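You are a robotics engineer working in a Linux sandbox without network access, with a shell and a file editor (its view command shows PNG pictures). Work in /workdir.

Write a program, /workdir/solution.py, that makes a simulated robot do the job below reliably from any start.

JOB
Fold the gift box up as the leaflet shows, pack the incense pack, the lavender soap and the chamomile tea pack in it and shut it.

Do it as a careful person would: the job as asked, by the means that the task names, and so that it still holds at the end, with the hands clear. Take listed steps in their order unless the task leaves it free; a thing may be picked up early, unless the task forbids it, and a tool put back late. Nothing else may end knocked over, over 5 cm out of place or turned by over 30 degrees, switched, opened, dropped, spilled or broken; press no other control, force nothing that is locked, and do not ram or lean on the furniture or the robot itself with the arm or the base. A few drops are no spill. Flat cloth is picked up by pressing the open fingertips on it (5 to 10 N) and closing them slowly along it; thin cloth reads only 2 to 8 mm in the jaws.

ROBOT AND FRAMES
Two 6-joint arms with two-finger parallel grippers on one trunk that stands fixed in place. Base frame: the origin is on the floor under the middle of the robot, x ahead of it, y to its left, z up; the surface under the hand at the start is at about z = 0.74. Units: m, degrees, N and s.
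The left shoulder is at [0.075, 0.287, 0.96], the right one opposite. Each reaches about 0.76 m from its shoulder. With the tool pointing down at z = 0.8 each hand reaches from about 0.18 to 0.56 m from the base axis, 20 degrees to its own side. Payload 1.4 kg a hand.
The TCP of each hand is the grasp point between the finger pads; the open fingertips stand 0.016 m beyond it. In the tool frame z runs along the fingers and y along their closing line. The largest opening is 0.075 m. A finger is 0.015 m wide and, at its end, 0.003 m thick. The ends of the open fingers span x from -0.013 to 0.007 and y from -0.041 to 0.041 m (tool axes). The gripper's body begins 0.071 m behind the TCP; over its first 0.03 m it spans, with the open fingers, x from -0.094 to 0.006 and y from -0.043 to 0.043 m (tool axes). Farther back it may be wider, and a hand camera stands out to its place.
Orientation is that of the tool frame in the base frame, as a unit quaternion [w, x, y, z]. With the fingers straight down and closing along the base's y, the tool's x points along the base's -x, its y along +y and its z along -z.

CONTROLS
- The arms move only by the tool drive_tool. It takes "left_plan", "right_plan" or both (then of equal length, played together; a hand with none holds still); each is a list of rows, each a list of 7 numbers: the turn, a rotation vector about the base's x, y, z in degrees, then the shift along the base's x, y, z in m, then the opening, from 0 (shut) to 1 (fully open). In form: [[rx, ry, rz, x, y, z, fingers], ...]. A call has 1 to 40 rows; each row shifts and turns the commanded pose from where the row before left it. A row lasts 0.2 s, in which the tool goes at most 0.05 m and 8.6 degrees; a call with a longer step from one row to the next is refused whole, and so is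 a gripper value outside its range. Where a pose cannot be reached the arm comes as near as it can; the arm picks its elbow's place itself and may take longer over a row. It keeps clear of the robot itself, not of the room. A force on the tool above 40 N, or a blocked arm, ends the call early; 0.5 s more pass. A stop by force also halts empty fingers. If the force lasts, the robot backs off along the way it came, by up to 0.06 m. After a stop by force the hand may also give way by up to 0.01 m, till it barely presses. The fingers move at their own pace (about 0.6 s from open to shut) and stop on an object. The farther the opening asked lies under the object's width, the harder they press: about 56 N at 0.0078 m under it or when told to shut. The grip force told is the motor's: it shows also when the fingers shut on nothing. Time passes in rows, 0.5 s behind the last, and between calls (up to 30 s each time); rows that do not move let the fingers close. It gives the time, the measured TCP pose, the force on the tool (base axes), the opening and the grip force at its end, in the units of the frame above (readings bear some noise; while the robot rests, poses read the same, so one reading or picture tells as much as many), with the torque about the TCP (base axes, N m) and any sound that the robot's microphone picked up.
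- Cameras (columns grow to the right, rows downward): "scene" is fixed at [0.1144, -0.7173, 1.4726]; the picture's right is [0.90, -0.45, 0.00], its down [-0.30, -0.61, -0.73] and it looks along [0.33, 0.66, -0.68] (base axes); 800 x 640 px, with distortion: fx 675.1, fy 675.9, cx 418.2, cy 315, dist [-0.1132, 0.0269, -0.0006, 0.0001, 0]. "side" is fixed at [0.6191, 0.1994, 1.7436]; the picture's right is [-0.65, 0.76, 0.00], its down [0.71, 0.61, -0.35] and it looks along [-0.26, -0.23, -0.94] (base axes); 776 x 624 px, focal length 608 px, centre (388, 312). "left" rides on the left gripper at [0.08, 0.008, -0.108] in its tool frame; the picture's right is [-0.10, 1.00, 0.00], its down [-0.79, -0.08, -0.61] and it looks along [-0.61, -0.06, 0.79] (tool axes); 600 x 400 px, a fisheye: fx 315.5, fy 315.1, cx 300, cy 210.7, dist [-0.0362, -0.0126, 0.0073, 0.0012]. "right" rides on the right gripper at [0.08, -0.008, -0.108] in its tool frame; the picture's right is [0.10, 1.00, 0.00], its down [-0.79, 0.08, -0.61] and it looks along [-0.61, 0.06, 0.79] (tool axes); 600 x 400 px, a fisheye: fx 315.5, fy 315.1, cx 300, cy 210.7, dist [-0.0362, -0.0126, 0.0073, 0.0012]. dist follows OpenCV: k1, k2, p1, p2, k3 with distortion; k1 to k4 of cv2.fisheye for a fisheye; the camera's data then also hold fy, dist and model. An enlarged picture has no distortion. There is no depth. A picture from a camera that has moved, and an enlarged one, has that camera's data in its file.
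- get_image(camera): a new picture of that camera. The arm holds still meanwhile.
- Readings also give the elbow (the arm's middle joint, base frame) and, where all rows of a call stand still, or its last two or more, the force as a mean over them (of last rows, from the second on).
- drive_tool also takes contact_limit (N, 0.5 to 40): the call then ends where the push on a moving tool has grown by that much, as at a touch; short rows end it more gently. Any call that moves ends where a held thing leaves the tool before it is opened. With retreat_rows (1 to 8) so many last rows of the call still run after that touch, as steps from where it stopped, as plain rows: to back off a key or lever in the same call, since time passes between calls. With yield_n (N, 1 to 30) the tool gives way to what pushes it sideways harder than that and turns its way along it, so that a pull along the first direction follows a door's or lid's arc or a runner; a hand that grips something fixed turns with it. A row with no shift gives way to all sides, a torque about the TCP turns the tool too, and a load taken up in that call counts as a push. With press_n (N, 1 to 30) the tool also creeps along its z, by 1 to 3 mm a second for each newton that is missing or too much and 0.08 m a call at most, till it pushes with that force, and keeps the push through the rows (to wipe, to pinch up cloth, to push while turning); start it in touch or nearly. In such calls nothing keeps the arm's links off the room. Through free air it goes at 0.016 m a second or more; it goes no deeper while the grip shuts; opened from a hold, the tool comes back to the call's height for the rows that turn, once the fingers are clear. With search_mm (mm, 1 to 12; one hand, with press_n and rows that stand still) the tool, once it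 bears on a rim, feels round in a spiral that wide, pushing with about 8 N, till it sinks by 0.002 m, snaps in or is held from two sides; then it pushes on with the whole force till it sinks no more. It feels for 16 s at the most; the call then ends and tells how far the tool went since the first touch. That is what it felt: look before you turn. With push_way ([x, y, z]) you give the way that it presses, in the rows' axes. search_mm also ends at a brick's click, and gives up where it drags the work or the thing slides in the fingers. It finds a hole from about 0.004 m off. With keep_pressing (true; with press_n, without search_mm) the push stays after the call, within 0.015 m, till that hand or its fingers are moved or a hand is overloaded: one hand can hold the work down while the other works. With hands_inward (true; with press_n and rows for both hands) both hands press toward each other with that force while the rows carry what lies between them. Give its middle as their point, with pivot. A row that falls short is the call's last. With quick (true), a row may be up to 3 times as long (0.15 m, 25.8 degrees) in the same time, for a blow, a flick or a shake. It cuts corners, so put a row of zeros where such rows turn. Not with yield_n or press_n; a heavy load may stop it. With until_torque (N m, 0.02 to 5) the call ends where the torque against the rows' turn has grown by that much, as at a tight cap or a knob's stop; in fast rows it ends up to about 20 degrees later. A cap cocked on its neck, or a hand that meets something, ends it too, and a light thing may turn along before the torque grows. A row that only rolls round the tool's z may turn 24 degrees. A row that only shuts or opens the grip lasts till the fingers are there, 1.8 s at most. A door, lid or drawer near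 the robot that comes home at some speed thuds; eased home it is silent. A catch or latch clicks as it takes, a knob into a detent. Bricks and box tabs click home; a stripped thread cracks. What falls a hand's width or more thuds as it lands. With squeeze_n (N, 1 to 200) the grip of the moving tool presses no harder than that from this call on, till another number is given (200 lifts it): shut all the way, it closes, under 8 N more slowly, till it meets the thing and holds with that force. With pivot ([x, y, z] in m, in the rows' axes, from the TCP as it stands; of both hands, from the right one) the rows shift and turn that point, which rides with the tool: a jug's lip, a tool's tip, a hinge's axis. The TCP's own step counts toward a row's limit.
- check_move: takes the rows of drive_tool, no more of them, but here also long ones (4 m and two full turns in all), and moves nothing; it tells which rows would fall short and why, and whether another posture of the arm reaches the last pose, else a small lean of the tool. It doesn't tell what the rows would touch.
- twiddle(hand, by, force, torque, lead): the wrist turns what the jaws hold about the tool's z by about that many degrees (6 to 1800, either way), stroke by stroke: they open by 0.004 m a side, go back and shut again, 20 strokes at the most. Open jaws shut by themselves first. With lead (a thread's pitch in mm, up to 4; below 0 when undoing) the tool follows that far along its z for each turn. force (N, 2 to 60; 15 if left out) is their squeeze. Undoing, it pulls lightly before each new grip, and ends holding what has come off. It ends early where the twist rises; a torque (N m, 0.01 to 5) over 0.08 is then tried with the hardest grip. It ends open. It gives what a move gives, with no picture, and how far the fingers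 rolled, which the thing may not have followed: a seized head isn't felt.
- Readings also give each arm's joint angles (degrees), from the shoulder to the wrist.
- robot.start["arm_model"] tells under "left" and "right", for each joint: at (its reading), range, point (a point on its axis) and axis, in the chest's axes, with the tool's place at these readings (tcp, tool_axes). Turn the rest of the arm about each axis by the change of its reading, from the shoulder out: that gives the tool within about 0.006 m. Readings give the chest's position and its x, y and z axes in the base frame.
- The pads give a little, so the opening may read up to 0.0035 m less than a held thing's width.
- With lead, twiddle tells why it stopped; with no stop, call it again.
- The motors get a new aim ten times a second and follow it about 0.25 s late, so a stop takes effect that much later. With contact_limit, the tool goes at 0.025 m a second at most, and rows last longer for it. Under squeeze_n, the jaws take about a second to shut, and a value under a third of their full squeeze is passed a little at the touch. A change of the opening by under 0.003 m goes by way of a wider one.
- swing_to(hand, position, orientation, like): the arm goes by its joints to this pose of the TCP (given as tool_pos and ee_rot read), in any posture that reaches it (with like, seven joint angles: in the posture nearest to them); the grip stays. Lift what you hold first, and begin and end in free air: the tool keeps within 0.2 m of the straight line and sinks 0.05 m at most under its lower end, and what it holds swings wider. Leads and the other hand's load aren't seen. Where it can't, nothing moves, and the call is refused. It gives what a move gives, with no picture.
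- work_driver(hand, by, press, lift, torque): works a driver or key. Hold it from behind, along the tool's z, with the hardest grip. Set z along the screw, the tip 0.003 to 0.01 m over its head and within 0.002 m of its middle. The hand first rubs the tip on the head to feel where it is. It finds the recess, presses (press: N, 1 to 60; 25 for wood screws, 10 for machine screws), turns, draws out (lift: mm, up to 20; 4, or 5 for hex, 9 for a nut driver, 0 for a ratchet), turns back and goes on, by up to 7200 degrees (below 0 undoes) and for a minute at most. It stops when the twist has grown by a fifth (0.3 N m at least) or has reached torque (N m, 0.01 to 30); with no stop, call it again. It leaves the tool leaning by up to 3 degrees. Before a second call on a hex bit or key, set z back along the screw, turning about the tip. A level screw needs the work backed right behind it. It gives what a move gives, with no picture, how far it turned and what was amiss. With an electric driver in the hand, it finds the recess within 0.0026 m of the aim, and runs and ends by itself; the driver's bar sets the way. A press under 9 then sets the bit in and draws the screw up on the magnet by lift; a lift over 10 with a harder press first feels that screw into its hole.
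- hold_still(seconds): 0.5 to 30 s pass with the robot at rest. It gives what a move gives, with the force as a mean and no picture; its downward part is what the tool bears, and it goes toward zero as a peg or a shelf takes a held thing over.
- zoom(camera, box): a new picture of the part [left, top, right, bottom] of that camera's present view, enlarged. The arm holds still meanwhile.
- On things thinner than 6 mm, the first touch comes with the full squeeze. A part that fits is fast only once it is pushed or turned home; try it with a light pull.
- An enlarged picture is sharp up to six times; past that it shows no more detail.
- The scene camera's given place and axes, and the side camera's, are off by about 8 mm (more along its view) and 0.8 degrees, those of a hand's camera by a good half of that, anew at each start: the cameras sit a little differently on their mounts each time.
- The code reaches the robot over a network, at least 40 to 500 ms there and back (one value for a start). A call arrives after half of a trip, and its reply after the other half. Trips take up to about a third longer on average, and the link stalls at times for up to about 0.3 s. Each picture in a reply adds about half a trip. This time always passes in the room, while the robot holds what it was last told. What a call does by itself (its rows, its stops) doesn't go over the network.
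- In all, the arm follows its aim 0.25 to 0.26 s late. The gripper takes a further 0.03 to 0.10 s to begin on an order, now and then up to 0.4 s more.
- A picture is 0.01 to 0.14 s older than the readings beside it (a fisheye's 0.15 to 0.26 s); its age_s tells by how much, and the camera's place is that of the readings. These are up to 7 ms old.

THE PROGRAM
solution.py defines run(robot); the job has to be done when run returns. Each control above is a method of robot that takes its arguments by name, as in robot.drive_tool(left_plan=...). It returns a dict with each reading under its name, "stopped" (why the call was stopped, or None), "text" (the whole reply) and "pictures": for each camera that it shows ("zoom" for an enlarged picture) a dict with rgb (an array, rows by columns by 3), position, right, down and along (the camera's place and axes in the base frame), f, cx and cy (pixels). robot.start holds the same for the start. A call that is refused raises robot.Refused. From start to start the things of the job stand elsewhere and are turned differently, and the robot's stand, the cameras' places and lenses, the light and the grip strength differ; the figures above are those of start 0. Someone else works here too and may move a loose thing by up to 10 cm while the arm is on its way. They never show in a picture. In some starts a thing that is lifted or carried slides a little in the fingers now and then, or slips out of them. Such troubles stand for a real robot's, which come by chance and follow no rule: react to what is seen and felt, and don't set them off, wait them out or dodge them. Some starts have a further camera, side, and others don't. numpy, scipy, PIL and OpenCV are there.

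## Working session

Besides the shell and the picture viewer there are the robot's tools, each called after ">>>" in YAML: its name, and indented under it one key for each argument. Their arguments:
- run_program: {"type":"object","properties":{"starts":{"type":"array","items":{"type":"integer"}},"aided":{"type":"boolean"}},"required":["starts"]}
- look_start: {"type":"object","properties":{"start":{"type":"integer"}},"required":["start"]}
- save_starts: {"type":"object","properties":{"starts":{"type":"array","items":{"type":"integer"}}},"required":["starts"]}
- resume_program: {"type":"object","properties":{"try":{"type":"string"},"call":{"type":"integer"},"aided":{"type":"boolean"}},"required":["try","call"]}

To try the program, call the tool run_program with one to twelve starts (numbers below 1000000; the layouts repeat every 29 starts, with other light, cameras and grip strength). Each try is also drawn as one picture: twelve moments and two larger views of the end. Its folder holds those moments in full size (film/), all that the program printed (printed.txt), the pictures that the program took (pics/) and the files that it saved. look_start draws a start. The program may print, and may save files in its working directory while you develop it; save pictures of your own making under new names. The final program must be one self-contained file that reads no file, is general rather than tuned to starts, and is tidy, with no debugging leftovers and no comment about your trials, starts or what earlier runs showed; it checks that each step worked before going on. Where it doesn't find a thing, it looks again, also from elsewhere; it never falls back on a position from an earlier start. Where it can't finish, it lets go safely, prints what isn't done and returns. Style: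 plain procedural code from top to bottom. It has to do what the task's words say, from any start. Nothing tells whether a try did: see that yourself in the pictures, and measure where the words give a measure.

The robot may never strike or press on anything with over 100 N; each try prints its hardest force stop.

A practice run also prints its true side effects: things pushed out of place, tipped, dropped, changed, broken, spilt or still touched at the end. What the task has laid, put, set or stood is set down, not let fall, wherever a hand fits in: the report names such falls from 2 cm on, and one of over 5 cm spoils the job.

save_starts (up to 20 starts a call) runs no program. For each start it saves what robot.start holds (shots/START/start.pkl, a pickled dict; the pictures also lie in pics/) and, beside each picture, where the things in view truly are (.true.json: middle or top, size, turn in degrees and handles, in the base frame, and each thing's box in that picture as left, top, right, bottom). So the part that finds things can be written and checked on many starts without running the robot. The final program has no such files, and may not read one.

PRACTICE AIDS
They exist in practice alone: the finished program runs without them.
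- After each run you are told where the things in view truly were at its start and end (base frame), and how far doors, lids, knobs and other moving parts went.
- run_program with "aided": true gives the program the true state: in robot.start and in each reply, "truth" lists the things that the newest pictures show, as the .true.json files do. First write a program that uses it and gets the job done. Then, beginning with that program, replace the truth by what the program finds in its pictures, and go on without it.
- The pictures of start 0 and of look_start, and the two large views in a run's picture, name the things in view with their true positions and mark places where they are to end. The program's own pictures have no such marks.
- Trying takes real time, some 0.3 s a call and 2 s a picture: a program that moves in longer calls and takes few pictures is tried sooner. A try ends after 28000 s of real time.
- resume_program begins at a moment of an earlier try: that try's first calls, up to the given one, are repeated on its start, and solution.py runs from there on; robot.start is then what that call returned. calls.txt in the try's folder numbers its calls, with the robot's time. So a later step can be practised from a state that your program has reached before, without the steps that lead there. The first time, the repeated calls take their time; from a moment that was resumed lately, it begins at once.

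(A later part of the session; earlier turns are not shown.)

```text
truly, at the end (base frame, m): gift box middle [0.384, -0.055, 0.741], turned 7.0 degrees; incense pack middle [0.374, -0.002, 0.753], turned -173.0 degrees; gift box inside top [0.384, -0.053, 0.743], turned 7.0 degrees; lavender soap middle [0.424, -0.058, 0.753], turned 97.0 degrees; chamomile tea pack middle [0.348, -0.071, 0.753], turned -83.0 degrees; gift box left front ear middle [0.332, -0.14, 0.766], turned to 89.6 degrees (shut 90.0, open 0.0); gift box wall top middle [0.394, -0.133, 0.79], turned to 81.2 degrees (shut 90.0, open 0.0); gift box front wall middle [0.394, -0.136, 0.766], turned to 89.5 degrees (shut 90.0, open 0.0); gift box inner wall middle [0.393, -0.129, 0.767], turned to 97.8 degrees (shut 90.0, open 0.0); gift box lid flap middle [0.393, -0.124, 0.764], turned to 85.2 degrees (shut 90.0, open 0.0); gift box left side middle [0.293, -0.065, 0.766], turned to 89.6 degrees (shut 90.0, open 0.0); gift box right front ear middle [0.455, -0.125, 0.766], turned to 89.6 degrees (shut 90.0, open 0.0); gift box left lid wing middle [0.297, -0.06, 0.768], turned to 87.8 degrees (shut 90.0, open 0.0); gift box lid middle [0.384, -0.048, 0.786], turned to 94.6 degrees (shut 90.0, open 0.0); gift box back wall middle [0.375, 0.027, 0.766], turned to 87.7 degrees (shut 90.0, open 0.0); gift box left back ear middle [0.311, 0.016, 0.766], turned to 89.4 degrees (shut 90.0, open 0.0)
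truly, parts that move: gift box lid turns from 90 (shut) to 0 (open) degrees: 0 at the start, -0.9 to 94.6 on the way, 94.6 at the end; gift box lid flap turns from 90 (shut) to 0 (open) degrees: 0 at the start, -17.1 to 116.8 on the way, 85.2 at the end; gift box left side turns from 90 (shut) to 0 (open) degrees: 0 at the start, 0 to 144.9 on the way, 89.6 at the end; gift box left back ear turns from 90 (shut) to 0 (open) degrees: 0 at the start, -24.5 to 149.2 on the way, 89.4 at the end; gift box left lid wing turns from 90 (shut) to 0 (open) degrees: 0 at the start, -1.2 to 149.9 on the way, 87.8 at the end; gift box back wall turns from 90 (shut) to 0 (open) degrees: -0 at the start, -5.6 to 90.5 on the way, 87.7 at the end; gift box right lid wing turns from 90 (shut) to 0 (open) degrees: 0 at the start, -0.2 to 155 on the way, 89.7 at the end; gift box left front ear turns from 90 (shut) to 0 (open) degrees: -0 at the start, -24.5 to 147.7 on the way, 89.6 at the end
fold the near side up: the arm cannot follow its path
fold the ears in: the arm met something
fold and lock the front wall: the inner wall did not come down
fold and lock the front wall: the arm met something
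fold the flap: the fingers missed the panel flap
fold the flap: the panel flap slid out of the fingers
The gift box is folded, packed and shut.

start 115: the program ran to its end; ended at 1328 s after 606 calls; force stops 0; side effects: none; picture: runs/081_start115/film.png
truly, at the start (base frame, m): gift box middle [0.346, -0.13, 0.741], turned 3.0 degrees; incense pack middle [0.525, -0.192, 0.75], turned -111.0 degrees; gift box inside top [0.345, -0.128, 0.743], turned 3.0 degrees; lavender soap middle [0.474, 0.297, 0.75], turned -164.0 degrees; chamomile tea pack middle [0.348, 0.265, 0.75], turned 75.0 degrees; gift box front wall middle [0.351, -0.235, 0.741], turned to -0.0 degrees (shut 90.0, open 0.0); gift box wall top middle [0.352, -0.263, 0.741], turned to -0.0 degrees (shut 90.0, open 0.0); gift box inner wall middle [0.354, -0.29, 0.741], turned to 0.0 degrees (shut 90.0, open 0.0); gift box left front ear middle [0.236, -0.243, 0.741], turned to -0.0 degrees (shut 90.0, open 0.0); gift box right front ear middle [0.466, -0.231, 0.741], turned to -0.0 degrees (shut 90.0, open 0.0); gift box left side middle [0.23, -0.136, 0.741], turned to 0.0 degrees (shut 90.0, open 0.0); gift box right side middle [0.461, -0.124, 0.741], turned to 0.0 degrees (shut 90.0, open 0.0); gift box back wall middle [0.34, -0.024, 0.741], turned to -0.0 degrees (shut 90.0, open 0.0); gift box left lid wing middle [0.229, 0.074, 0.741], turned to 0.0 degrees (shut 90.0, open 0.0); gift box lid middle [0.335, 0.076, 0.741], turned to 0.0 degrees (shut 90.0, open 0.0); gift box lid flap middle [0.33, 0.172, 0.741], turned to 0.0 degrees (shut 90.0, open 0.0)
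truly, at the end (base frame, m): gift box middle [0.385, -0.057, 0.741], turned 6.0 degrees; incense pack middle [0.377, -0.003, 0.753], turned -174.0 degrees; gift box inside top [0.385, -0.055, 0.743], turned 6.0 degrees; lavender soap middle [0.429, -0.066, 0.753], turned 95.0 degrees; chamomile tea pack middle [0.35, -0.075, 0.753], turned -84.0 degrees; gift box left front ear middle [0.331, -0.141, 0.766], turned to 89.6 degrees (shut 90.0, open 0.0); gift box wall top middle [0.393, -0.135, 0.79], turned to 79.9 degrees (shut 90.0, open 0.0); gift box front wall middle [0.393, -0.139, 0.766], turned to 89.5 degrees (shut 90.0, open 0.0); gift box inner wall middle [0.393, -0.131, 0.767], turned to 99.2 degrees (shut 90.0, open 0.0); gift box lid flap middle [0.392, -0.127, 0.763], turned to 85.0 degrees (shut 90.0, open 0.0); gift box right front ear middle [0.455, -0.129, 0.766], turned to 89.6 degrees (shut 90.0, open 0.0); gift box left side middle [0.294, -0.066, 0.766], turned to 89.6 degrees (shut 90.0, open 0.0); gift box left lid wing middle [0.297, -0.061, 0.768], turned to 87.8 degrees (shut 90.0, open 0.0); gift box lid middle [0.384, -0.05, 0.786], turned to 94.8 degrees (shut 90.0, open 0.0); gift box left back ear middle [0.313, 0.015, 0.766], turned to 89.4 degrees (shut 90.0, open 0.0); gift box back wall middle [0.377, 0.025, 0.766], turned to 87.7 degrees (shut 90.0, open 0.0)
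truly, parts that move: gift box front wall turns from 90 (shut) to 0 (open) degrees: -0 at the start, -1.4 to 90.7 on the way, 89.5 at the end; gift box wall top turns from 90 (shut) to 0 (open) degrees: -0 at the start, -0.1 to 98.1 on the way, 79.9 at the end; gift box inner wall turns from 90 (shut) to 0 (open) degrees: 0 at the start, 0 to 114.1 on the way, 99.2 at the end; gift box left front ear turns from 90 (shut) to 0 (open) degrees: -0 at the start, -22.5 to 147.2 on the way, 89.6 at the end; gift box right front ear turns from 90 (shut) to 0 (open) degrees: -0 at the start, -52.6 to 149.1 on the way, 89.6 at the end; gift box left side turns from 90 (shut) to 0 (open) degrees: 0 at the start, 0 to 145.8 on the way, 89.6 at the end; gift box right side turns from 90 (shut) to 0 (open) degrees: 0 at the start, 0 to 154.4 on the way, 89.7 at the end; gift box back wall turns from 90 (shut) to 0 (open) degrees: -0 at the start, -1.9 to 90.5 on the way, 87.7 at the end
fold and lock the front wall: the tabs did not click home
The gift box is folded, packed and shut.

start 55: the program ran to its end; ended at 1289 s after 587 calls; force stops 0; side effects: none; picture: runs/081_start55/film.png
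truly, at the start (base frame, m): gift box middle [0.385, -0.208, 0.741], turned -9.0 degrees; incense pack middle [0.551, -0.435, 0.75], turned -48.0 degrees; gift box inside top [0.385, -0.206, 0.743], turned -9.0 degrees; lavender soap middle [0.495, 0.173, 0.75], turned 139.0 degrees; chamomile tea pack middle [0.256, 0.116, 0.75], turned 162.0 degrees; gift box left lid wing middle [0.312, 0.015, 0.741], turned to 0.0 degrees (shut 90.0, open 0.0); gift box left back ear middle [0.286, -0.087, 0.741], turned to 0.0 degrees (shut 90.0, open 0.0); gift box left front ear middle [0.255, -0.297, 0.741], turned to -0.0 degrees (shut 90.0, open 0.0); gift box left side middle [0.27, -0.191, 0.741], turned to 0.0 degrees (shut 90.0, open 0.0); gift box front wall middle [0.369, -0.313, 0.741], turned to -0.0 degrees (shut 90.0, open 0.0); gift box lid middle [0.416, -0.004, 0.741], turned to 0.0 degrees (shut 90.0, open 0.0); gift box wall top middle [0.365, -0.34, 0.741], turned to -0.0 degrees (shut 90.0, open 0.0); gift box inner wall middle [0.361, -0.366, 0.741], turned to 0.0 degrees (shut 90.0, open 0.0); gift box lid flap middle [0.43, 0.091, 0.741], turned to 0.0 degrees (shut 90.0, open 0.0); gift box back wall middle [0.401, -0.104, 0.741], turned to -0.0 degrees (shut 90.0, open 0.0); gift box right front ear middle [0.483, -0.332, 0.741], turned to -0.0 degrees (shut 90.0, open 0.0)
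truly, at the end (base frame, m): gift box middle [0.38, -0.051, 0.741], turned 10.0 degrees; gift box inside top [0.379, -0.05, 0.743], turned 10.0 degrees; lavender soap middle [0.419, -0.066, 0.753], turned 99.0 degrees; chamomile tea pack middle [0.349, -0.078, 0.753], turned 99.0 degrees; gift box left front ear middle [0.332, -0.14, 0.766], turned to 89.6 degrees (shut 90.0, open 0.0); gift box wall top middle [0.393, -0.129, 0.79], turned to 80.0 degrees (shut 90.0, open 0.0); gift box front wall middle [0.394, -0.132, 0.766], turned to 89.5 degrees (shut 90.0, open 0.0); gift box inner wall middle [0.393, -0.125, 0.767], turned to 99.1 degrees (shut 90.0, open 0.0); gift box left side middle [0.289, -0.067, 0.766], turned to 89.6 degrees (shut 90.0, open 0.0); gift box left lid wing middle [0.293, -0.062, 0.768], turned to 88.8 degrees (shut 90.0, open 0.0); gift box lid middle [0.378, -0.045, 0.787], turned to 94.6 degrees (shut 90.0, open 0.0); gift box back wall middle [0.365, 0.03, 0.766], turned to 87.5 degrees (shut 90.0, open 0.0); gift box left back ear middle [0.302, 0.015, 0.766], turned to 89.4 degrees (shut 90.0, open 0.0); gift box right back ear middle [0.429, 0.037, 0.766], turned to 89.4 degrees (shut 90.0, open 0.0); gift box right lid wing middle [0.465, -0.032, 0.768], turned to 87.8 degrees (shut 90.0, open 0.0); gift box right side middle [0.47, -0.035, 0.766], turned to 89.6 degrees (shut 90.0, open 0.0)
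truly, parts that move: gift box left lid wing turns from 90 (shut) to 0 (open) degrees: 0 at the start, -1 to 152.6 on the way, 88.8 at the end; gift box left back ear turns from 90 (shut) to 0 (open) degrees: 0 at the start, -30.4 to 147.9 on the way, 89.4 at the end; gift box left front ear turns from 90 (shut) to 0 (open) degrees: -0 at the start, -29.8 to 148.5 on the way, 89.6 at the end; gift box left side turns from 90 (shut) to 0 (open) degrees: 0 at the start, 0 to 148.7 on the way, 89.6 at the end; gift box front wall turns from 90 (shut) to 0 (open) degrees: -0 at the start, -2.9 to 90.6 on the way, 89.5 at the end; gift box lid turns from 90 (shut) to 0 (open) degrees: 0 at the start, -0.5 to 94.6 on the way, 94.6 at the end; gift box wall top turns from 90 (shut) to 0 (open) degrees: -0 at the start, -0.1 to 98 on the way, 80 at the end; gift box inner wall turns from 90 (shut) to 0 (open) degrees: 0 at the start, 0 to 109.7 on the way, 99.1 at the end
The gift box is folded, packed and shut.

start 49: the program ran to its end; ended at 1002 s after 565 calls; force stops 0; side effects: none; picture: runs/081_start49/film.png
truly, at the start (base frame, m): gift box middle [0.321, -0.186, 0.741], turned 9.0 degrees; incense pack middle [0.595, -0.372, 0.75], turned -150.0 degrees; gift box inside top [0.32, -0.184, 0.743], turned 9.0 degrees; lavender soap middle [0.536, 0.105, 0.75], turned -120.0 degrees; chamomile tea pack middle [0.446, 0.317, 0.75], turned 65.0 degrees; gift box front wall middle [0.338, -0.29, 0.741], turned to -0.0 degrees (shut 90.0, open 0.0); gift box wall top middle [0.342, -0.317, 0.741], turned to -0.0 degrees (shut 90.0, open 0.0); gift box inner wall middle [0.347, -0.344, 0.741], turned to 0.0 degrees (shut 90.0,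 open 0.0); gift box left side middle [0.206, -0.205, 0.741], turned to 0.0 degrees (shut 90.0, open 0.0); gift box left front ear middle [0.224, -0.311, 0.741], turned to -0.0 degrees (shut 90.0, open 0.0); gift box right side middle [0.435, -0.167, 0.741], turned to 0.0 degrees (shut 90.0, open 0.0); gift box right front ear middle [0.452, -0.273, 0.741], turned to -0.0 degrees (shut 90.0, open 0.0); gift box back wall middle [0.303, -0.081, 0.741], turned to -0.0 degrees (shut 90.0, open 0.0); gift box left back ear middle [0.189, -0.101, 0.741], turned to 0.0 degrees (shut 90.0, open 0.0); gift box right back ear middle [0.417, -0.063, 0.741], turned to 0.0 degrees (shut 90.0, open 0.0); gift box lid middle [0.287, 0.018, 0.741], turned to 0.0 degrees (shut 90.0, open 0.0)
truly, at the end (base frame, m): gift box middle [0.381, -0.048, 0.741], turned 10.0 degrees; incense pack middle [0.372, 0.008, 0.753], turned -169.0 degrees; gift box inside top [0.381, -0.046, 0.743], turned 10.0 degrees; lavender soap middle [0.42, -0.059, 0.753], turned 100.0 degrees; chamomile tea pack middle [0.348, -0.064, 0.753], turned -79.0 degrees; gift box left front ear middle [0.333, -0.136, 0.766], turned to 89.6 degrees (shut 90.0, open 0.0); gift box wall top middle [0.395, -0.125, 0.79], turned to 83.3 degrees (shut 90.0, open 0.0); gift box front wall middle [0.395, -0.129, 0.766], turned to 89.4 degrees (shut 90.0, open 0.0); gift box inner wall middle [0.394, -0.122, 0.767], turned to 95.8 degrees (shut 90.0, open 0.0); gift box lid flap middle [0.393, -0.117, 0.763], turned to 84.8 degrees (shut 90.0, open 0.0); gift box left side middle [0.291, -0.064, 0.766], turned to 89.8 degrees (shut 90.0, open 0.0); gift box left lid wing middle [0.295, -0.058, 0.768], turned to 89.7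 degrees (shut 90.0, open 0.0); gift box right front ear middle [0.456, -0.114, 0.766], turned to 89.6 degrees (shut 90.0, open 0.0); gift box lid middle [0.38, -0.041, 0.786], turned to 94.9 degrees (shut 90.0, open 0.0); gift box back wall middle [0.367, 0.033, 0.766], turned to 87.5 degrees (shut 90.0, open 0.0); gift box left back ear middle [0.304, 0.018, 0.766], turned to 89.4 degrees (shut 90.0, open 0.0)
truly, parts that move: gift box front wall turns from 90 (shut) to 0 (open) degrees: -0 at the start, -1.3 to 90.6 on the way, 89.4 at the end; gift box wall top turns from 90 (shut) to 0 (open) degrees: -0 at the start, -0.5 to 97.9 on the way, 83.3 at the end; gift box inner wall turns from 90 (shut) to 0 (open) degrees: 0 at the start, 0 to 108.5 on the way, 95.8 at the end; gift box left side turns from 90 (shut) to 0 (open) degrees: 0 at the start, 0 to 146.4 on the way, 89.8 at the end; gift box left front ear turns from 90 (shut) to 0 (open) degrees: -0 at the start, -24.1 to 148.7 on the way, 89.6 at the end; gift box right side turns from 90 (shut) to 0 (open) degrees: 0 at the start, 0 to 151.8 on the way, 89.9 at the end; gift box right front ear turns from 90 (shut) to 0 (open) degrees: -0 at the start, -42.9 to 147.7 on the way, 89.6 at the end; gift box back wall turns from 90 (shut) to 0 (open) degrees: -0 at the start, -2.7 to 90.5 on the way, 87.5 at the end
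The gift box is folded, packed and shut.

start 53: the program ran to its end; ended at 1183 s after 599 calls; force stops 0; side effects: none; picture: runs/081_start53/film.png
truly, at the start (base frame, m): gift box middle [0.45, -0.08, 0.741], turned -17.0 degrees; incense pack middle [0.577, -0.359, 0.75], turned -100.0 degrees; gift box inside top [0.45, -0.078, 0.743], turned -17.0 degrees; lavender soap middle [0.599, 0.369, 0.75], turned -101.0 degrees; chamomile tea pack middle [0.297, 0.207, 0.75], turned -122.0 degrees; gift box left front ear middle [0.307, -0.148, 0.741], turned to -0.0 degrees (shut 90.0, open 0.0); gift box left side middle [0.34, -0.045, 0.741], turned to 0.0 degrees (shut 90.0, open 0.0); gift box front wall middle [0.418, -0.181, 0.741], turned to -0.0 degrees (shut 90.0, open 0.0); gift box wall top middle [0.41, -0.207, 0.741], turned to -0.0 degrees (shut 90.0, open 0.0); gift box inner wall middle [0.402, -0.233, 0.741], turned to 0.0 degrees (shut 90.0, open 0.0); gift box left back ear middle [0.371, 0.055, 0.741], turned to 0.0 degrees (shut 90.0, open 0.0); gift box left lid wing middle [0.412, 0.152, 0.741], turned to 0.0 degrees (shut 90.0, open 0.0); gift box right front ear middle [0.528, -0.217, 0.741], turned to -0.0 degrees (shut 90.0, open 0.0); gift box back wall middle [0.482, 0.021, 0.741], turned to -0.0 degrees (shut 90.0, open 0.0); gift box right side middle [0.56, -0.115, 0.741], turned to 0.0 degrees (shut 90.0, open 0.0); gift box lid middle [0.512, 0.117, 0.741], turned to 0.0 degrees (shut 90.0, open 0.0)
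truly, at the end (base frame, m): gift box middle [0.385, -0.051, 0.741], turned 8.0 degrees; incense pack middle [0.371, 0.004, 0.753], turned -171.0 degrees; gift box inside top [0.384, -0.05, 0.743], turned 8.0 degrees; lavender soap middle [0.425, -0.06, 0.753], turned 99.0 degrees; chamomile tea pack middle [0.35, -0.073, 0.753], turned 99.0 degrees; gift box left front ear middle [0.334, -0.138, 0.766], turned to 89.6 degrees (shut 90.0, open 0.0); gift box wall top middle [0.396, -0.129, 0.789], turned to 90.9 degrees (shut 90.0, open 0.0); gift box front wall middle [0.397, -0.132, 0.766], turned to 89.4 degrees (shut 90.0, open 0.0); gift box inner wall middle [0.396, -0.125, 0.766], turned to 88.2 degrees (shut 90.0, open 0.0); gift box lid flap middle [0.395, -0.121, 0.764], turned to 85.1 degrees (shut 90.0, open 0.0); gift box left side middle [0.294, -0.065, 0.766], turned to 89.6 degrees (shut 90.0, open 0.0); gift box left lid wing middle [0.297, -0.06, 0.768], turned to 88.1 degrees (shut 90.0, open 0.0); gift box lid middle [0.384, -0.044, 0.787], turned to 94.5 degrees (shut 90.0, open 0.0); gift box back wall middle [0.372, 0.03, 0.766], turned to 87.5 degrees (shut 90.0, open 0.0); gift box left back ear middle [0.309, 0.017, 0.766], turned to 89.4 degrees (shut 90.0, open 0.0); gift box right back ear middle [0.437, 0.036, 0.766], turned to 89.4 degrees (shut 90.0, open 0.0)
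truly, parts that move: gift box left front ear turns from 90 (shut) to 0 (open) degrees: -0 at the start, -27.5 to 146.1 on the way, 89.6 at the end; gift box left side turns from 90 (shut) to 0 (open) degrees: 0 at the start, 0 to 146 on the way, 89.6 at the end; gift box front wall turns from 90 (shut) to 0 (open) degrees: -0 at the start, -1.8 to 90.7 on the way, 89.4 at the end; gift box wall top turns from 90 (shut) to 0 (open) degrees: -0 at the start, -0.1 to 98 on the way, 90.9 at the end; gift box inner wall turns from 90 (shut) to 0 (open) degrees: 0 at the start, 0 to 105.8 on the way, 88.2 at the end; gift box left back ear turns from 90 (shut) to 0 (open) degrees: 0 at the start, -27.5 to 148.8 on the way, 89.4 at the end; gift box left lid wing turns from 90 (shut) to 0 (open) degrees: 0 at the start, -0.1 to 150.9 on the way, 88.1 at the end; gift box right front ear turns from 90 (shut) to 0 (open) degrees: -0 at the start, -28.3 to 148.3 on the way, 89.6 at the end
The gift box is folded, packed and shut.

start 84: the program ran to its end; ended at 1058 s after 579 calls; force stops 0; side effects: none; picture: runs/081_start84/film.png
truly, at the start (base frame, m): gift box middle [0.385, -0.208, 0.741], turned -9.0 degrees; incense pack middle [0.551, -0.435, 0.75], turned -48.0 degrees; gift box inside top [0.385, -0.206, 0.743], turned -9.0 degrees; lavender soap middle [0.495, 0.173, 0.75], turned 139.0 degrees; chamomile tea pack middle [0.256, 0.116, 0.75], turned 162.0 degrees; gift box left lid wing middle [0.312, 0.015, 0.741], turned to 0.0 degrees (shut 90.0, open 0.0); gift box left back ear middle [0.286, -0.087, 0.741], turned to 0.0 degrees (shut 90.0, open 0.0); gift box lid middle [0.416, -0.004, 0.741], turned to 0.0 degrees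 (shut 90.0, open 0.0); gift box lid flap middle [0.43, 0.091, 0.741], turned to 0.0 degrees (shut 90.0, open 0.0); gift box back wall middle [0.401, -0.104, 0.741], turned to -0.0 degrees (shut 90.0, open 0.0); gift box left side middle [0.27, -0.191, 0.741], turned to 0.0 degrees (shut 90.0, open 0.0); gift box left front ear middle [0.255, -0.297, 0.741], turned to -0.0 degrees (shut 90.0, open 0.0); gift box front wall middle [0.369, -0.313, 0.741], turned to -0.0 degrees (shut 90.0, open 0.0); gift box wall top middle [0.365, -0.34, 0.741], turned to -0.0 degrees (shut 90.0, open 0.0); gift box inner wall middle [0.361, -0.366, 0.741], turned to 0.0 degrees (shut 90.0, open 0.0); gift box right lid wing middle [0.52, -0.017, 0.741], turned to 0.0 degrees (shut 90.0, open 0.0)
truly, at the end (base frame, m): gift box middle [0.379, -0.044, 0.741], turned 12.0 degrees; lavender soap middle [0.418, -0.051, 0.753], turned 101.0 degrees; chamomile tea pack middle [0.346, -0.068, 0.753], turned 101.0 degrees; gift box left front ear middle [0.334, -0.133, 0.766], turned to 89.6 degrees (shut 90.0, open 0.0); gift box wall top middle [0.395, -0.121, 0.79], turned to 78.5 degrees (shut 90.0, open 0.0); gift box front wall middle [0.396, -0.124, 0.766], turned to 89.5 degrees (shut 90.0, open 0.0); gift box inner wall middle [0.394, -0.117, 0.767], turned to 100.4 degrees (shut 90.0, open 0.0); gift box left side middle [0.29, -0.062, 0.766], turned to 89.8 degrees (shut 90.0, open 0.0); gift box left lid wing middle [0.293, -0.057, 0.768], turned to 88.0 degrees (shut 90.0, open 0.0); gift box right front ear middle [0.456, -0.108, 0.766], turned to 89.6 degrees (shut 90.0, open 0.0); gift box lid middle [0.378, -0.037, 0.787], turned to 94.7 degrees (shut 90.0, open 0.0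); gift box back wall middle [0.362, 0.037, 0.766], turned to 87.5 degrees (shut 90.0, open 0.0); gift box left back ear middle [0.3, 0.02, 0.766], turned to 89.4 degrees (shut 90.0, open 0.0); gift box right back ear middle [0.427, 0.046, 0.766], turned to 89.5 degrees (shut 90.0, open 0.0); gift box right lid wing middle [0.464, -0.021, 0.768], turned to 87.8 degrees (shut 90.0, open 0.0); gift box right side middle [0.469, -0.025, 0.766], turned to 89.6 degrees (shut 90.0, open 0.0)
truly, parts that move: gift box left lid wing turns from 90 (shut) to 0 (open) degrees: 0 at the start, -0.2 to 152.6 on the way, 88 at the end; gift box left back ear turns from 90 (shut) to 0 (open) degrees: 0 at the start, -29.3 to 147.9 on the way, 89.4 at the end; gift box lid turns from 90 (shut) to 0 (open) degrees: 0 at the start, -1 to 94.7 on the way, 94.7 at the end; gift box lid flap turns from 90 (shut) to 0 (open) degrees: 0 at the start, -20.5 to 122.5 on the way, 85 at the end; gift box back wall turns from 90 (shut) to 0 (open) degrees: -0 at the start, -2.4 to 87.5 on the way, 87.5 at the end; gift box left side turns from 90 (shut) to 0 (open) degrees: 0 at the start, 0 to 148.4 on the way, 89.8 at the end; gift box left front ear turns from 90 (shut) to 0 (open) degrees: -0 at the start, -28.7 to 148.6 on the way, 89.6 at the end; gift box front wall turns from 90 (shut) to 0 (open) degrees: -0 at the start, -2.7 to 90.6 on the way, 89.5 at the end
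The gift box is folded, packed and shut.

start 78: the program ran to its end; ended at 1051 s after 560 calls; force stops 0; side effects: none; picture: runs/081_start78/film.png
truly, at the start (base frame, m): gift box middle [0.321, -0.186, 0.741], turned 9.0 degrees; incense pack middle [0.595, -0.372, 0.75], turned -150.0 degrees; gift box inside top [0.32, -0.184, 0.743], turned 9.0 degrees; lavender soap middle [0.536, 0.105, 0.75], turned -120.0 degrees; chamomile tea pack middle [0.446, 0.317, 0.75], turned 65.0 degrees; gift box lid flap middle [0.271, 0.112, 0.741], turned to 0.0 degrees (shut 90.0, open 0.0); gift box right lid wing middle [0.39, 0.038, 0.741], turned to 0.0 degrees (shut 90.0, open 0.0); gift box lid middle [0.287, 0.018, 0.741], turned to 0.0 degrees (shut 90.0, open 0.0); gift box left lid wing middle [0.182, 0.003, 0.741], turned to 0.0 degrees (shut 90.0, open 0.0); gift box back wall middle [0.303, -0.081, 0.741], turned to -0.0 degrees (shut 90.0, open 0.0); gift box right back ear middle [0.417, -0.063, 0.741], turned to 0.0 degrees (shut 90.0, open 0.0); gift box left side middle [0.206, -0.205, 0.741], turned to 0.0 degrees (shut 90.0, open 0.0); gift box left back ear middle [0.189, -0.101, 0.741], turned to 0.0 degrees (shut 90.0, open 0.0); gift box front wall middle [0.338, -0.29, 0.741], turned to -0.0 degrees (shut 90.0, open 0.0); gift box right side middle [0.435, -0.167, 0.741], turned to 0.0 degrees (shut 90.0, open 0.0); gift box wall top middle [0.342, -0.317, 0.741], turned to -0.0 degrees (shut 90.0, open 0.0)
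truly, at the end (base frame, m): gift box middle [0.383, -0.044, 0.741], turned 10.0 degrees; incense pack middle [0.373, 0.009, 0.753], turned -170.0 degrees; gift box inside top [0.383, -0.043, 0.743], turned 10.0 degrees; chamomile tea pack middle [0.351, -0.063, 0.753], turned -80.0 degrees; gift box left front ear middle [0.336, -0.132, 0.766], turned to 89.6 degrees (shut 90.0, open 0.0); gift box wall top middle [0.397, -0.122, 0.79], turned to 81.3 degrees (shut 90.0, open 0.0); gift box front wall middle [0.398, -0.125, 0.766], turned to 89.5 degrees (shut 90.0, open 0.0); gift box inner wall middle [0.397, -0.118, 0.767], turned to 97.8 degrees (shut 90.0, open 0.0); gift box lid flap middle [0.396, -0.113, 0.764], turned to 85.2 degrees (shut 90.0, open 0.0); gift box left side middle [0.293, -0.06, 0.766], turned to 89.6 degrees (shut 90.0, open 0.0); gift box left lid wing middle [0.296, -0.055, 0.768], turned to 87.8 degrees (shut 90.0, open 0.0); gift box lid middle [0.382, -0.037, 0.787], turned to 94.5 degrees (shut 90.0, open 0.0); gift box back wall middle [0.369, 0.037, 0.766], turned to 87.5 degrees (shut 90.0, open 0.0); gift box left back ear middle [0.306, 0.022, 0.766], turned to 89.4 degrees (shut 90.0, open 0.0); gift box right back ear middle [0.433, 0.044, 0.765], turned to 89.4 degrees (shut 90.0, open 0.0); gift box right lid wing middle [0.468, -0.024, 0.768], turned to 89.5 degrees (shut 90.0, open 0.0)
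truly, parts that move: gift box lid flap turns from 90 (shut) to 0 (open) degrees: 0 at the start, -21.3 to 122.4 on the way, 85.2 at the end; gift box right lid wing turns from 90 (shut) to 0 (open) degrees: 0 at the start, 0 to 156.2 on the way, 89.5 at the end; gift box lid turns from 90 (shut) to 0 (open) degrees: 0 at the start, -1.6 to 94.5 on the way, 94.5 at the end; gift box left lid wing turns from 90 (shut) to 0 (open) degrees: 0 at the start, -0.3 to 148.2 on the way, 87.8 at the end; gift box back wall turns from 90 (shut) to 0 (open) degrees: -0 at the start, -2.1 to 90.5 on the way, 87.5 at the end; gift box right back ear turns from 90 (shut) to 0 (open) degrees: 0 at the start, -53.3 to 149 on the way, 89.4 at the end; gift box left side turns from 90 (shut) to 0 (open) degrees: 0 at the start, 0 to 145.8 on the way, 89.6 at the end; gift box left back ear turns from 90 (shut) to 0 (open) degrees: 0 at the start, -22.6 to 149.1 on the way, 89.4 at the end
The gift box is folded, packed and shut.
```

```bash
cd /workdir; cut -c1-170 runs/081_start57/log.txt | head -24; for s in 21 79 108 28 86 115 55 49 53 84 78; do echo $s; grep bias runs/081_start$s/log.txt; done
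```

```text
0 == find the blank 0
13 find_box [1018, 1019, 690, 680] est 353,-133,-2 true 346,-130,3
22 look#4 l n188 b0.00 d 22,22,4 t 7,4,-7 lag 2,-2,2 est 353,-133,-2 true 346,-130,3
25 contrast 23.5 [-5.2  9.2]
25 contrast 30.7 [9.5 9.2]
28 look#6 l n181 b0.00 d 14,-3,-14 t 1,0,0 lag -2,2,-2 est 352,-155,5 true 346,-130,3
32 look#7 l n210 b0.00 d -13,-8,2 t -2,2,0 lag -2,-1,0 est 337,-153,5 true 346,-130,3
32 bias left [ 8.4  3.5 -4.8] [np.float64(-10.6), np.float64(-8.2)] -7.5
32 !! the blank has moved meanwhile
32 == find the blank 1
53 find_box [885, 885, 599, 601] est 355,-131,-3 true 346,-130,3
62 look#12 l n191 b0.00 d 36,19,-5 t 7,4,-8 lag 2,0,2 est 355,-131,-3 true 346,-130,3
65 contrast 24.6 [ 0.2 -1.5]
65 contrast 33.9 [0.8 1. ]
68 look#14 l n183 b0.00 d 4,2,-6 t 1,-1,0 lag 2,1,-1 est 342,-150,5 true 346,-130,3
72 look#15 l n204 b0.00 d -14,-8,3 t -2,2,0 lag 0,0,-2 est 339,-153,5 true 346,-130,3
72 bias left [ 8.7  3.2 -5.4] [np.float64(-11.4), np.float64(-8.4)] -8.4
72 !! the blank has moved meanwhile
72 == find the blank 2
93 find_box [1163, 1171, 765, 787] est 345,-129,1 true 346,-130,3
102 look#20 l n84 b0.00 d 6,35,-3 t 2,0,-3 lag 1,-1,2 est 345,-129,1 true 346,-130,3
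105 contrast 24.1 [ 0.  -2.2]
105 contrast 32.5 [0.5 2.5]
108 look#22 l n177 b0.00 d 13,-12,-6 t 7,3,-3 lag 1,0,3 est 348,-164,4 true 346,-130,3
21
32 bias left [ 0.2 -1.7  1.3] [np.float64(-0.8), np.float64(0.9)] 0.8
52 bias right [ 1.5 -4.5  2.1] [np.float64(1.3), np.float64(1.7)] 8.4
79
32 bias left [ 0.6 -2.4  0.6] [np.float64(-0.8), np.float64(0.9)] 1.1
52 bias right [ 1.2 -4.2  1.9] [np.float64(1.6), np.float64(1.8)] 8.5
108
35 bias left [ 0.2 -2.   1.5] [np.float64(-0.0), np.float64(1.2)] 1.1
57 bias right [ 1.4 -4.5  1.8] [np.float64(1.3), np.float64(1.6)] 8.4
28
35 bias left [ 8.2  2.9 -4.4] [np.float64(-8.4), np.float64(-8.4)] -9.0
57 bias right [-0.8 -1.   1.1] [np.float64(0.9), np.float64(1.3)] -1.1
86
38 bias left [ 8.3  3.  -4.1] [np.float64(-7.5), np.float64(-7.8)] -9.1
61 bias right [-0.5 -1.1  1.5] [np.float64(1.4), np.float64(2.0)] -1.2
115
41 bias left [ 8.   3.2 -4.5] [np.float64(-7.7), np.float64(-8.3)] -8.5
66 bias right [-1.  -0.9  0.8] [np.float64(-0.0), np.float64(0.6)] -0.9
55
41 bias left [ 0.3 -2.  -1.9] [np.float64(-2.3), np.float64(1.2)] 0.3
67 bias right [ 1.   1.2 -3. ] [np.float64(0.5), np.float64(0.5)] -3.1
49
31 bias left [ 3.3  1.7 -2.6] [np.float64(-5.5), np.float64(-2.8)] -3.7
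50 bias right [-0.9  1.1  2.8] [np.float64(-0.4), np.float64(-0.3)] -3.6
53
36 bias left [ 1.6  0.6 -2. ] [np.float64(-1.2), np.float64(-0.1)] -2.1
58 bias right [-4.3  2.1  6.2] [np.float64(-2.5), np.float64(-2.2)] -7.1
84
33 bias left [ 1.1 -2.4 -2.8] [np.float64(-2.7), np.float64(0.9)] 0.3
53 bias right [ 1.1  1.7 -3. ] [np.float64(-0.3), np.float64(-0.4)] -3.4
78
33 bias left [ 2.5  2.6 -2.1] [np.float64(-5.9), np.float64(-3.9)] -3.1
54 bias right [-1.3  0.3  3.5] [np.float64(-1.2), np.float64(-0.8)] -3.7
```

```bash
cd /workdir; sed -n '/clear the lavender soap out of the way 0/,/clear the lavender soap out of the way 2/p' runs/081_start79/log.txt | cut -c1-170 | head -50;  sed -n '/clear the lavender soap out of the way 0/,/clear the lavender soap out of the way 1/p' runs/081_start21/log.txt | cut -c1-170 | head -50
```

```text
70 == clear the lavender soap out of the way 0
70 >> right(row 21: joint 4 at its end (1 is at the shoulder); short by 0.007 m and 3.0 degrees)
79 item#18 near lavende q0.46 at 222,138,752,-43 inbox -124,317,12 err 4,-23,2,0
81 item#19 near lavende q0.36 at 219,143,748,139 inbox -126,322,8 err 1,-18,-2,2
85 lowered r w74.7 tip -126,324,9 e 2,-1,1 F -3,-2,3 | 
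88 jaws r w46.3 tip -127,325,9 e 2,0,1 F -1,-1,1 | 
88 >> right(row 7: joint 4, 6 at its end (1 is at the shoulder); short by 0.006 m and 2.0 degrees)
90 >> right(row 1: joint 4, 6 at its end (1 is at the shoulder); short by 0.02 m and 6.0 degrees)
91 >> right(row 1: joint 4, 6 at its end (1 is at the shoulder); short by 0.023 m and 7.0 degrees)
92 >> right(row 1: joint 4, 6 at its end (1 is at the shoulder); short by 0.023 m and 7.0 degrees)
93 !! the arm cannot follow its path
93 == clear the lavender soap out of the way 1
94 jaws r w62.3 tip -127,251,51 e 0,1,2 F -1,-2,0 | 
97 >> right(row 1: joint 4, 6 at its end (1 is at the shoulder); short by 0.009 m and 0.0 degrees)
98 >> right(row 1: joint 4, 6 at its end (1 is at the shoulder); short by 0.023 m and 0.0 degrees)
98 >> right(row 1: joint 4, 6 at its end (1 is at the shoulder); short by 0.025 m and 1.0 degrees)
99 >> right(row 1: joint 4, 6 at its end (1 is at the shoulder); short by 0.022 m and 1.0 degrees)
120 find_box [915, 914] est 374,-167,5 true 376,-166,5
120 item#23 survey incense q0.73 at 487,-444,750,40 inbox 89,-286,10 err -3,-2,0,0
120 item#23 survey lavende q0.85 at 226,88,750,162 inbox -127,266,10 err -2,-5,-3,-2
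120 item#23 survey chamomi q0.84 at 492,192,750,67 inbox 147,348,10 err 6,-7,0,0
126 look#24 r n186 b0.00 d 0,6,3 t -1,0,0 lag 5,0,5 est 374,-167,5 true 376,-166,5
137 item#25 near lavende q0.64 at 236,67,750,-17 inbox -116,250,10 err 8,-26,-3,-1
140 item#26 near lavende q0.59 at 230,70,752,-15 inbox -123,254,12 err 2,-23,-1,1
145   further r w74.9 tip -120,256,8 e 2,0,7 F -1,-2,3 | 
145 lowered r w74.9 tip -120,256,8 e 2,0,7 F -1,-2,3 | 
148 jaws r w46.6 tip -120,256,7 e 2,1,6 F 0,1,1 | 
148 >> right(row 5: joint 6 at its end (1 is at the shoulder); short by 0.005 m and 2.0 degrees)
150 >> right(row 1: joint 6 at its end (1 is at the shoulder); short by 0.02 m and 7.0 degrees)
150 >> right(row 1: joint 6 at its end (1 is at the shoulder); short by 0.021 m and 7.0 degrees)
151 >> right(row 1: joint 6 at its end (1 is at the shoulder); short by 0.022 m and 7.0 degrees)
152 !! the arm cannot follow its path
152 == clear the lavender soap out of the way 2
69 == clear the lavender soap out of the way 0
69 >> left (row 17: the arm would meet the robot's body; short by 0.02 m and 5.0 degrees)
76 item#18 near lavende q0.38 at 219,157,751,139 inbox -124,336,11 err 1,-4,1,2
87 shoved l w0.1 tip -94,351,8 e -1,0,3 F -2,0,0 | 
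89 item#19 near lavende q0.85 at 285,197,750,135 inbox -56,370,10 err 0,-2,0,1
89 >> right(row 21: the arm would meet the other arm; short by 0.009 m and 3.0 degrees)
94 >> right(row 1: the arm would meet the other arm; short by 0.024 m and 2.0 degrees)
95 >> right(row 1: the arm would meet the other arm; short by 0.026 m and 2.0 degrees)
96 >> right(row 1: the arm would meet the other arm; short by 0.026 m and 2.0 degrees)
97 !! the arm cannot follow its path
97 == clear the lavender soap out of the way 1
```

```bash
cd /workdir; grep -v "^[0-9]*   s[012]\|contrast\|item#\|bear\|further" runs/081_start28/log.txt | sed -n '/fold the far side up 0/,/set the box down/p' | cut -c1-150 | grep "look#\|==\|!!\|>>\|wider\|dwell\|STOP" | head -120
```

```text
180 == fold the far side up 0
186 look#27 l n193 b0.00 d 6,18,-1 t -1,1,4 lag 2,0,3 est 344,-130,3 true 346,-130,3
191 look#28 r n191 b0.00 d -26,-18,0 t 0,0,-4 lag 2,1,3 est 326,-147,0 true 346,-130,3
206 look#29 l n168 b0.00 d -37,29,0 t 0,0,7 lag -1,1,-1 est 341,-91,15 true 379,-97,11
213 look#30 r n196 b0.00 d 1,-4,0 t 0,0,0 lag 0,0,-2 est 359,-118,8 true 379,-97,11
229 look#31 l n176 b0.00 d 6,0,0 t 0,0,-1 lag 2,0,1 est 341,-91,15 true 360,-71,20
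238 look#32 r n76 b0.01 d -5,-8,0 t -1,0,0 lag 0,2,2 est 340,-92,16 true 360,-71,20
243 wider 69 69
243 look#33 r n69 b0.01 d 0,-1,0 t 0,0,0 lag -1,1,-5 est 361,-71,20 true 360,-71,20
255 look#34 r n71 b0.00 d 0,-1,0 t 0,0,0 lag 0,0,-2 est 361,-71,20 true 360,-71,20
270 look#35 l n98 b0.02 d 3,5,-2 t -1,0,4 lag 2,-2,1 side--0(0) side+50(53) est 361,-71,20 true 365,-66,20
282 wider 65 68
282 look#36 l n65 b0.00 d 13,0,-1 t 0,0,-1 lag -10,2,4 side+68(63) est 371,-67,20 true 364,-68,21
305 dwell l w2.2 tip 77,30,27 e 3,-12,23 F -1,1,6 | front-0 side+153 ear+-47 rear+-47
315 look#37 l n84 b0.01 d 0,14,-3 t 1,-2,0 lag -2,1,-4 side--0(0) side+85(87) est 385,-92,-4 true 392,-86,0
315 == fold the near side up 0
323 look#38 r n79 b0.00 d -19,-10,1 t 0,0,-4 lag 3,0,1 est 384,-107,-4 true 392,-86,0
328 look#39 r n71 b0.01 d 0,0,0 t 0,0,0 lag 0,1,0 est 392,-86,0 true 392,-86,0
339 look#40 r n74 b0.01 d 0,-1,0 t 0,0,0 lag 0,-1,-1 est 392,-86,0 true 392,-86,0
354 wider 15 68
354 look#41 l n68 b0.02 d 23,26,-2 t 2,2,5 lag 2,0,5 side+85(87) side-49(51) est 392,-86,0 true 391,-86,0
359 STOP stopped in row 4 (right hand): the held thing left the tool; the commanded 
368 wider 37 36
368 look#42 l n37 b0.05 d -5,1,-1 t 1,0,3 lag 9,-5,10 side-74(69) est 376,-86,0 true 391,-89,0
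392 dwell l w2.4 tip -65,35,17 e 3,-7,8 F 0,0,4 | side-147 back4 rear--25 ear--25 rear+-22
401 wider 58 69
401 look#43 l n58 b0.02 d 6,-2,-1 t -1,-2,-1 lag -5,2,-6 side+84(88) side-82(87) est 381,-105,11 true 395,-72,15
401 == fold the ears in 0
418 look#44 r n85 b0.02 d -32,-24,-2 t 0,1,-2 lag 1,0,0 side+84(88) side-83(87) ear+-23(-24) est 375,-102,12 true 396,-74,15
444 dwell r w1.8 tip 69,-37,34 e -1,4,3 F 0,1,2 | side+91 ear+150
454 look#45 r n73 b0.02 d -5,11,2 t -1,0,-2 lag 0,2,0 side+84(91) side-80(87) ear--10(-11) est 375,-102,12 true 401,-75,16
479 dwell r w2.0 tip -77,-52,29 e 0,-1,0 F 0,1,1 | lid2 back-3 ear-148
489 look#46 r n92 b0.02 d 12,4,-1 t 1,-1,-1 lag 1,0,1 side+84(91) side-82(88) rear--11(-11) est 375,-102,12 true 404,-77,17
513 dwell r w1.8 tip -71,55,30 e 5,3,1 F 2,2,1 | rear-148
532 look#47 l n81 b0.00 d -16,-10,4 t -3,4,-2 lag -2,0,1 side+84(91) side-83(88) rear+-18(-22) est 375,-102,12 true 405,-78,17
556 dwell l w2.0 tip 73,36,41 e 2,-5,10 F -1,1,2 | side+92 rear+150
568 == fold and lock the front wall 0
573 look#48 r n218 b0.01 d -23,-1,1 t 0,1,-1 lag 1,2,-1 front-1(-0) top0(0) est 375,-102,12 true 405,-76,18
580 look#49 r n71 b0.02 d 2,7,2 t 0,0,0 lag 0,0,4 side+84(92) side-84(88) est 402,-75,18 true 405,-76,18
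607 look#50 r n217 b0.01 d -1,0,1 t -1,0,0 lag 0,1,-2 front26(26) top0(1) est 402,-82,18 true 404,-81,18
616 look#51 r n164 b0.01 d -7,19,-2 t 0,0,0 lag 0,0,-1 est 402,-81,18 true 417,-95,17
632 STOP stopped in row 2 (right hand): the held thing left the tool; the commanded 
633 STOP stopped in row 2 (right hand): the held thing left the tool; the commanded 
634 STOP stopped in row 11 (right hand): the held thing left the tool; the commanded
666 wider 66 71
666 look#52 r n66 b0.02 d 2,1,-3 t -1,0,0 lag 0,1,-2 est 402,-81,18 true 414,-97,18
670 >> heard: click, click
676 == raise the back wall 0
682 look#53 r n181 b0.01 d 2,0,1 t 0,0,0 lag 1,1,4 est 414,-97,18 true 414,-97,18
712 look#54 l n164 b0.00 d 6,-1,-2 t 3,1,5 lag -2,1,-1 back15(2) lid-0(27) est 388,-118,7 true 391,-118,7
737 == fold the near wing 0
745 look#55 l n85 b0.05 d 11,-15,1 t -2,-5,1 lag 2,0,0 back51(2) lid17(62) wing-0(0) est 400,-125,15 true 402,-126,14
751 STOP stopped in row 3 (left hand): the held thing left the tool; the commanded p
754 !! the panel wing- slid out of the fingers
754 == fold the near wing 1
789 look#60 r n142 b0.03 d 0,7,-1 t -1,0,-1 lag 0,-1,1 est 402,-122,14 true 403,-125,15
797 look#61 r n128 b0.03 d -1,1,0 t -2,0,-1 lag -1,1,1 est 402,-129,15 true 403,-125,15
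810 look#62 l n86 b0.05 d -9,-8,0 t 0,2,5 lag 1,2,-2 back48(2) lid16(60) est 400,-125,15 true 405,-128,14
821 wider 56 70
821 look#63 l n56 b0.08 d 21,-2,0 t -1,-2,6 lag 1,-1,4 back44(2) lid17(60) wing-0(1) est 400,-125,15 true 405,-128,14
849 dwell l w1.8 tip -49,161,139 e 9,0,-2 F -1,0,0 | flap-15 lid57 wing-153
855 == fold the far wing 0
861 look#64 l n80 b0.06 d -19,-9,0 t 0,5,-3 lag 3,0,1 back37(2) lid15(52) wing+-0(1) est 385,-120,15 true 390,-124,14
887 dwell l w1.6 tip 62,178,134 e 3,-2,5 F -1,1,3 | flap-8 lid50 wing+152
893 == fold the flap 0
899 wider 35 43
899 look#65 l n35 b0.07 d -3,8,-1 t 3,2,4 lag 0,0,-3 back33(2) lid14(47) flap1(-4) est 372,-115,0 true 377,-118,-1
925 dwell l w1.9 tip -4,240,83 e -4,-8,-7 F 0,0,1 | flap119 lid29
935 == set the box down for packing 0
```

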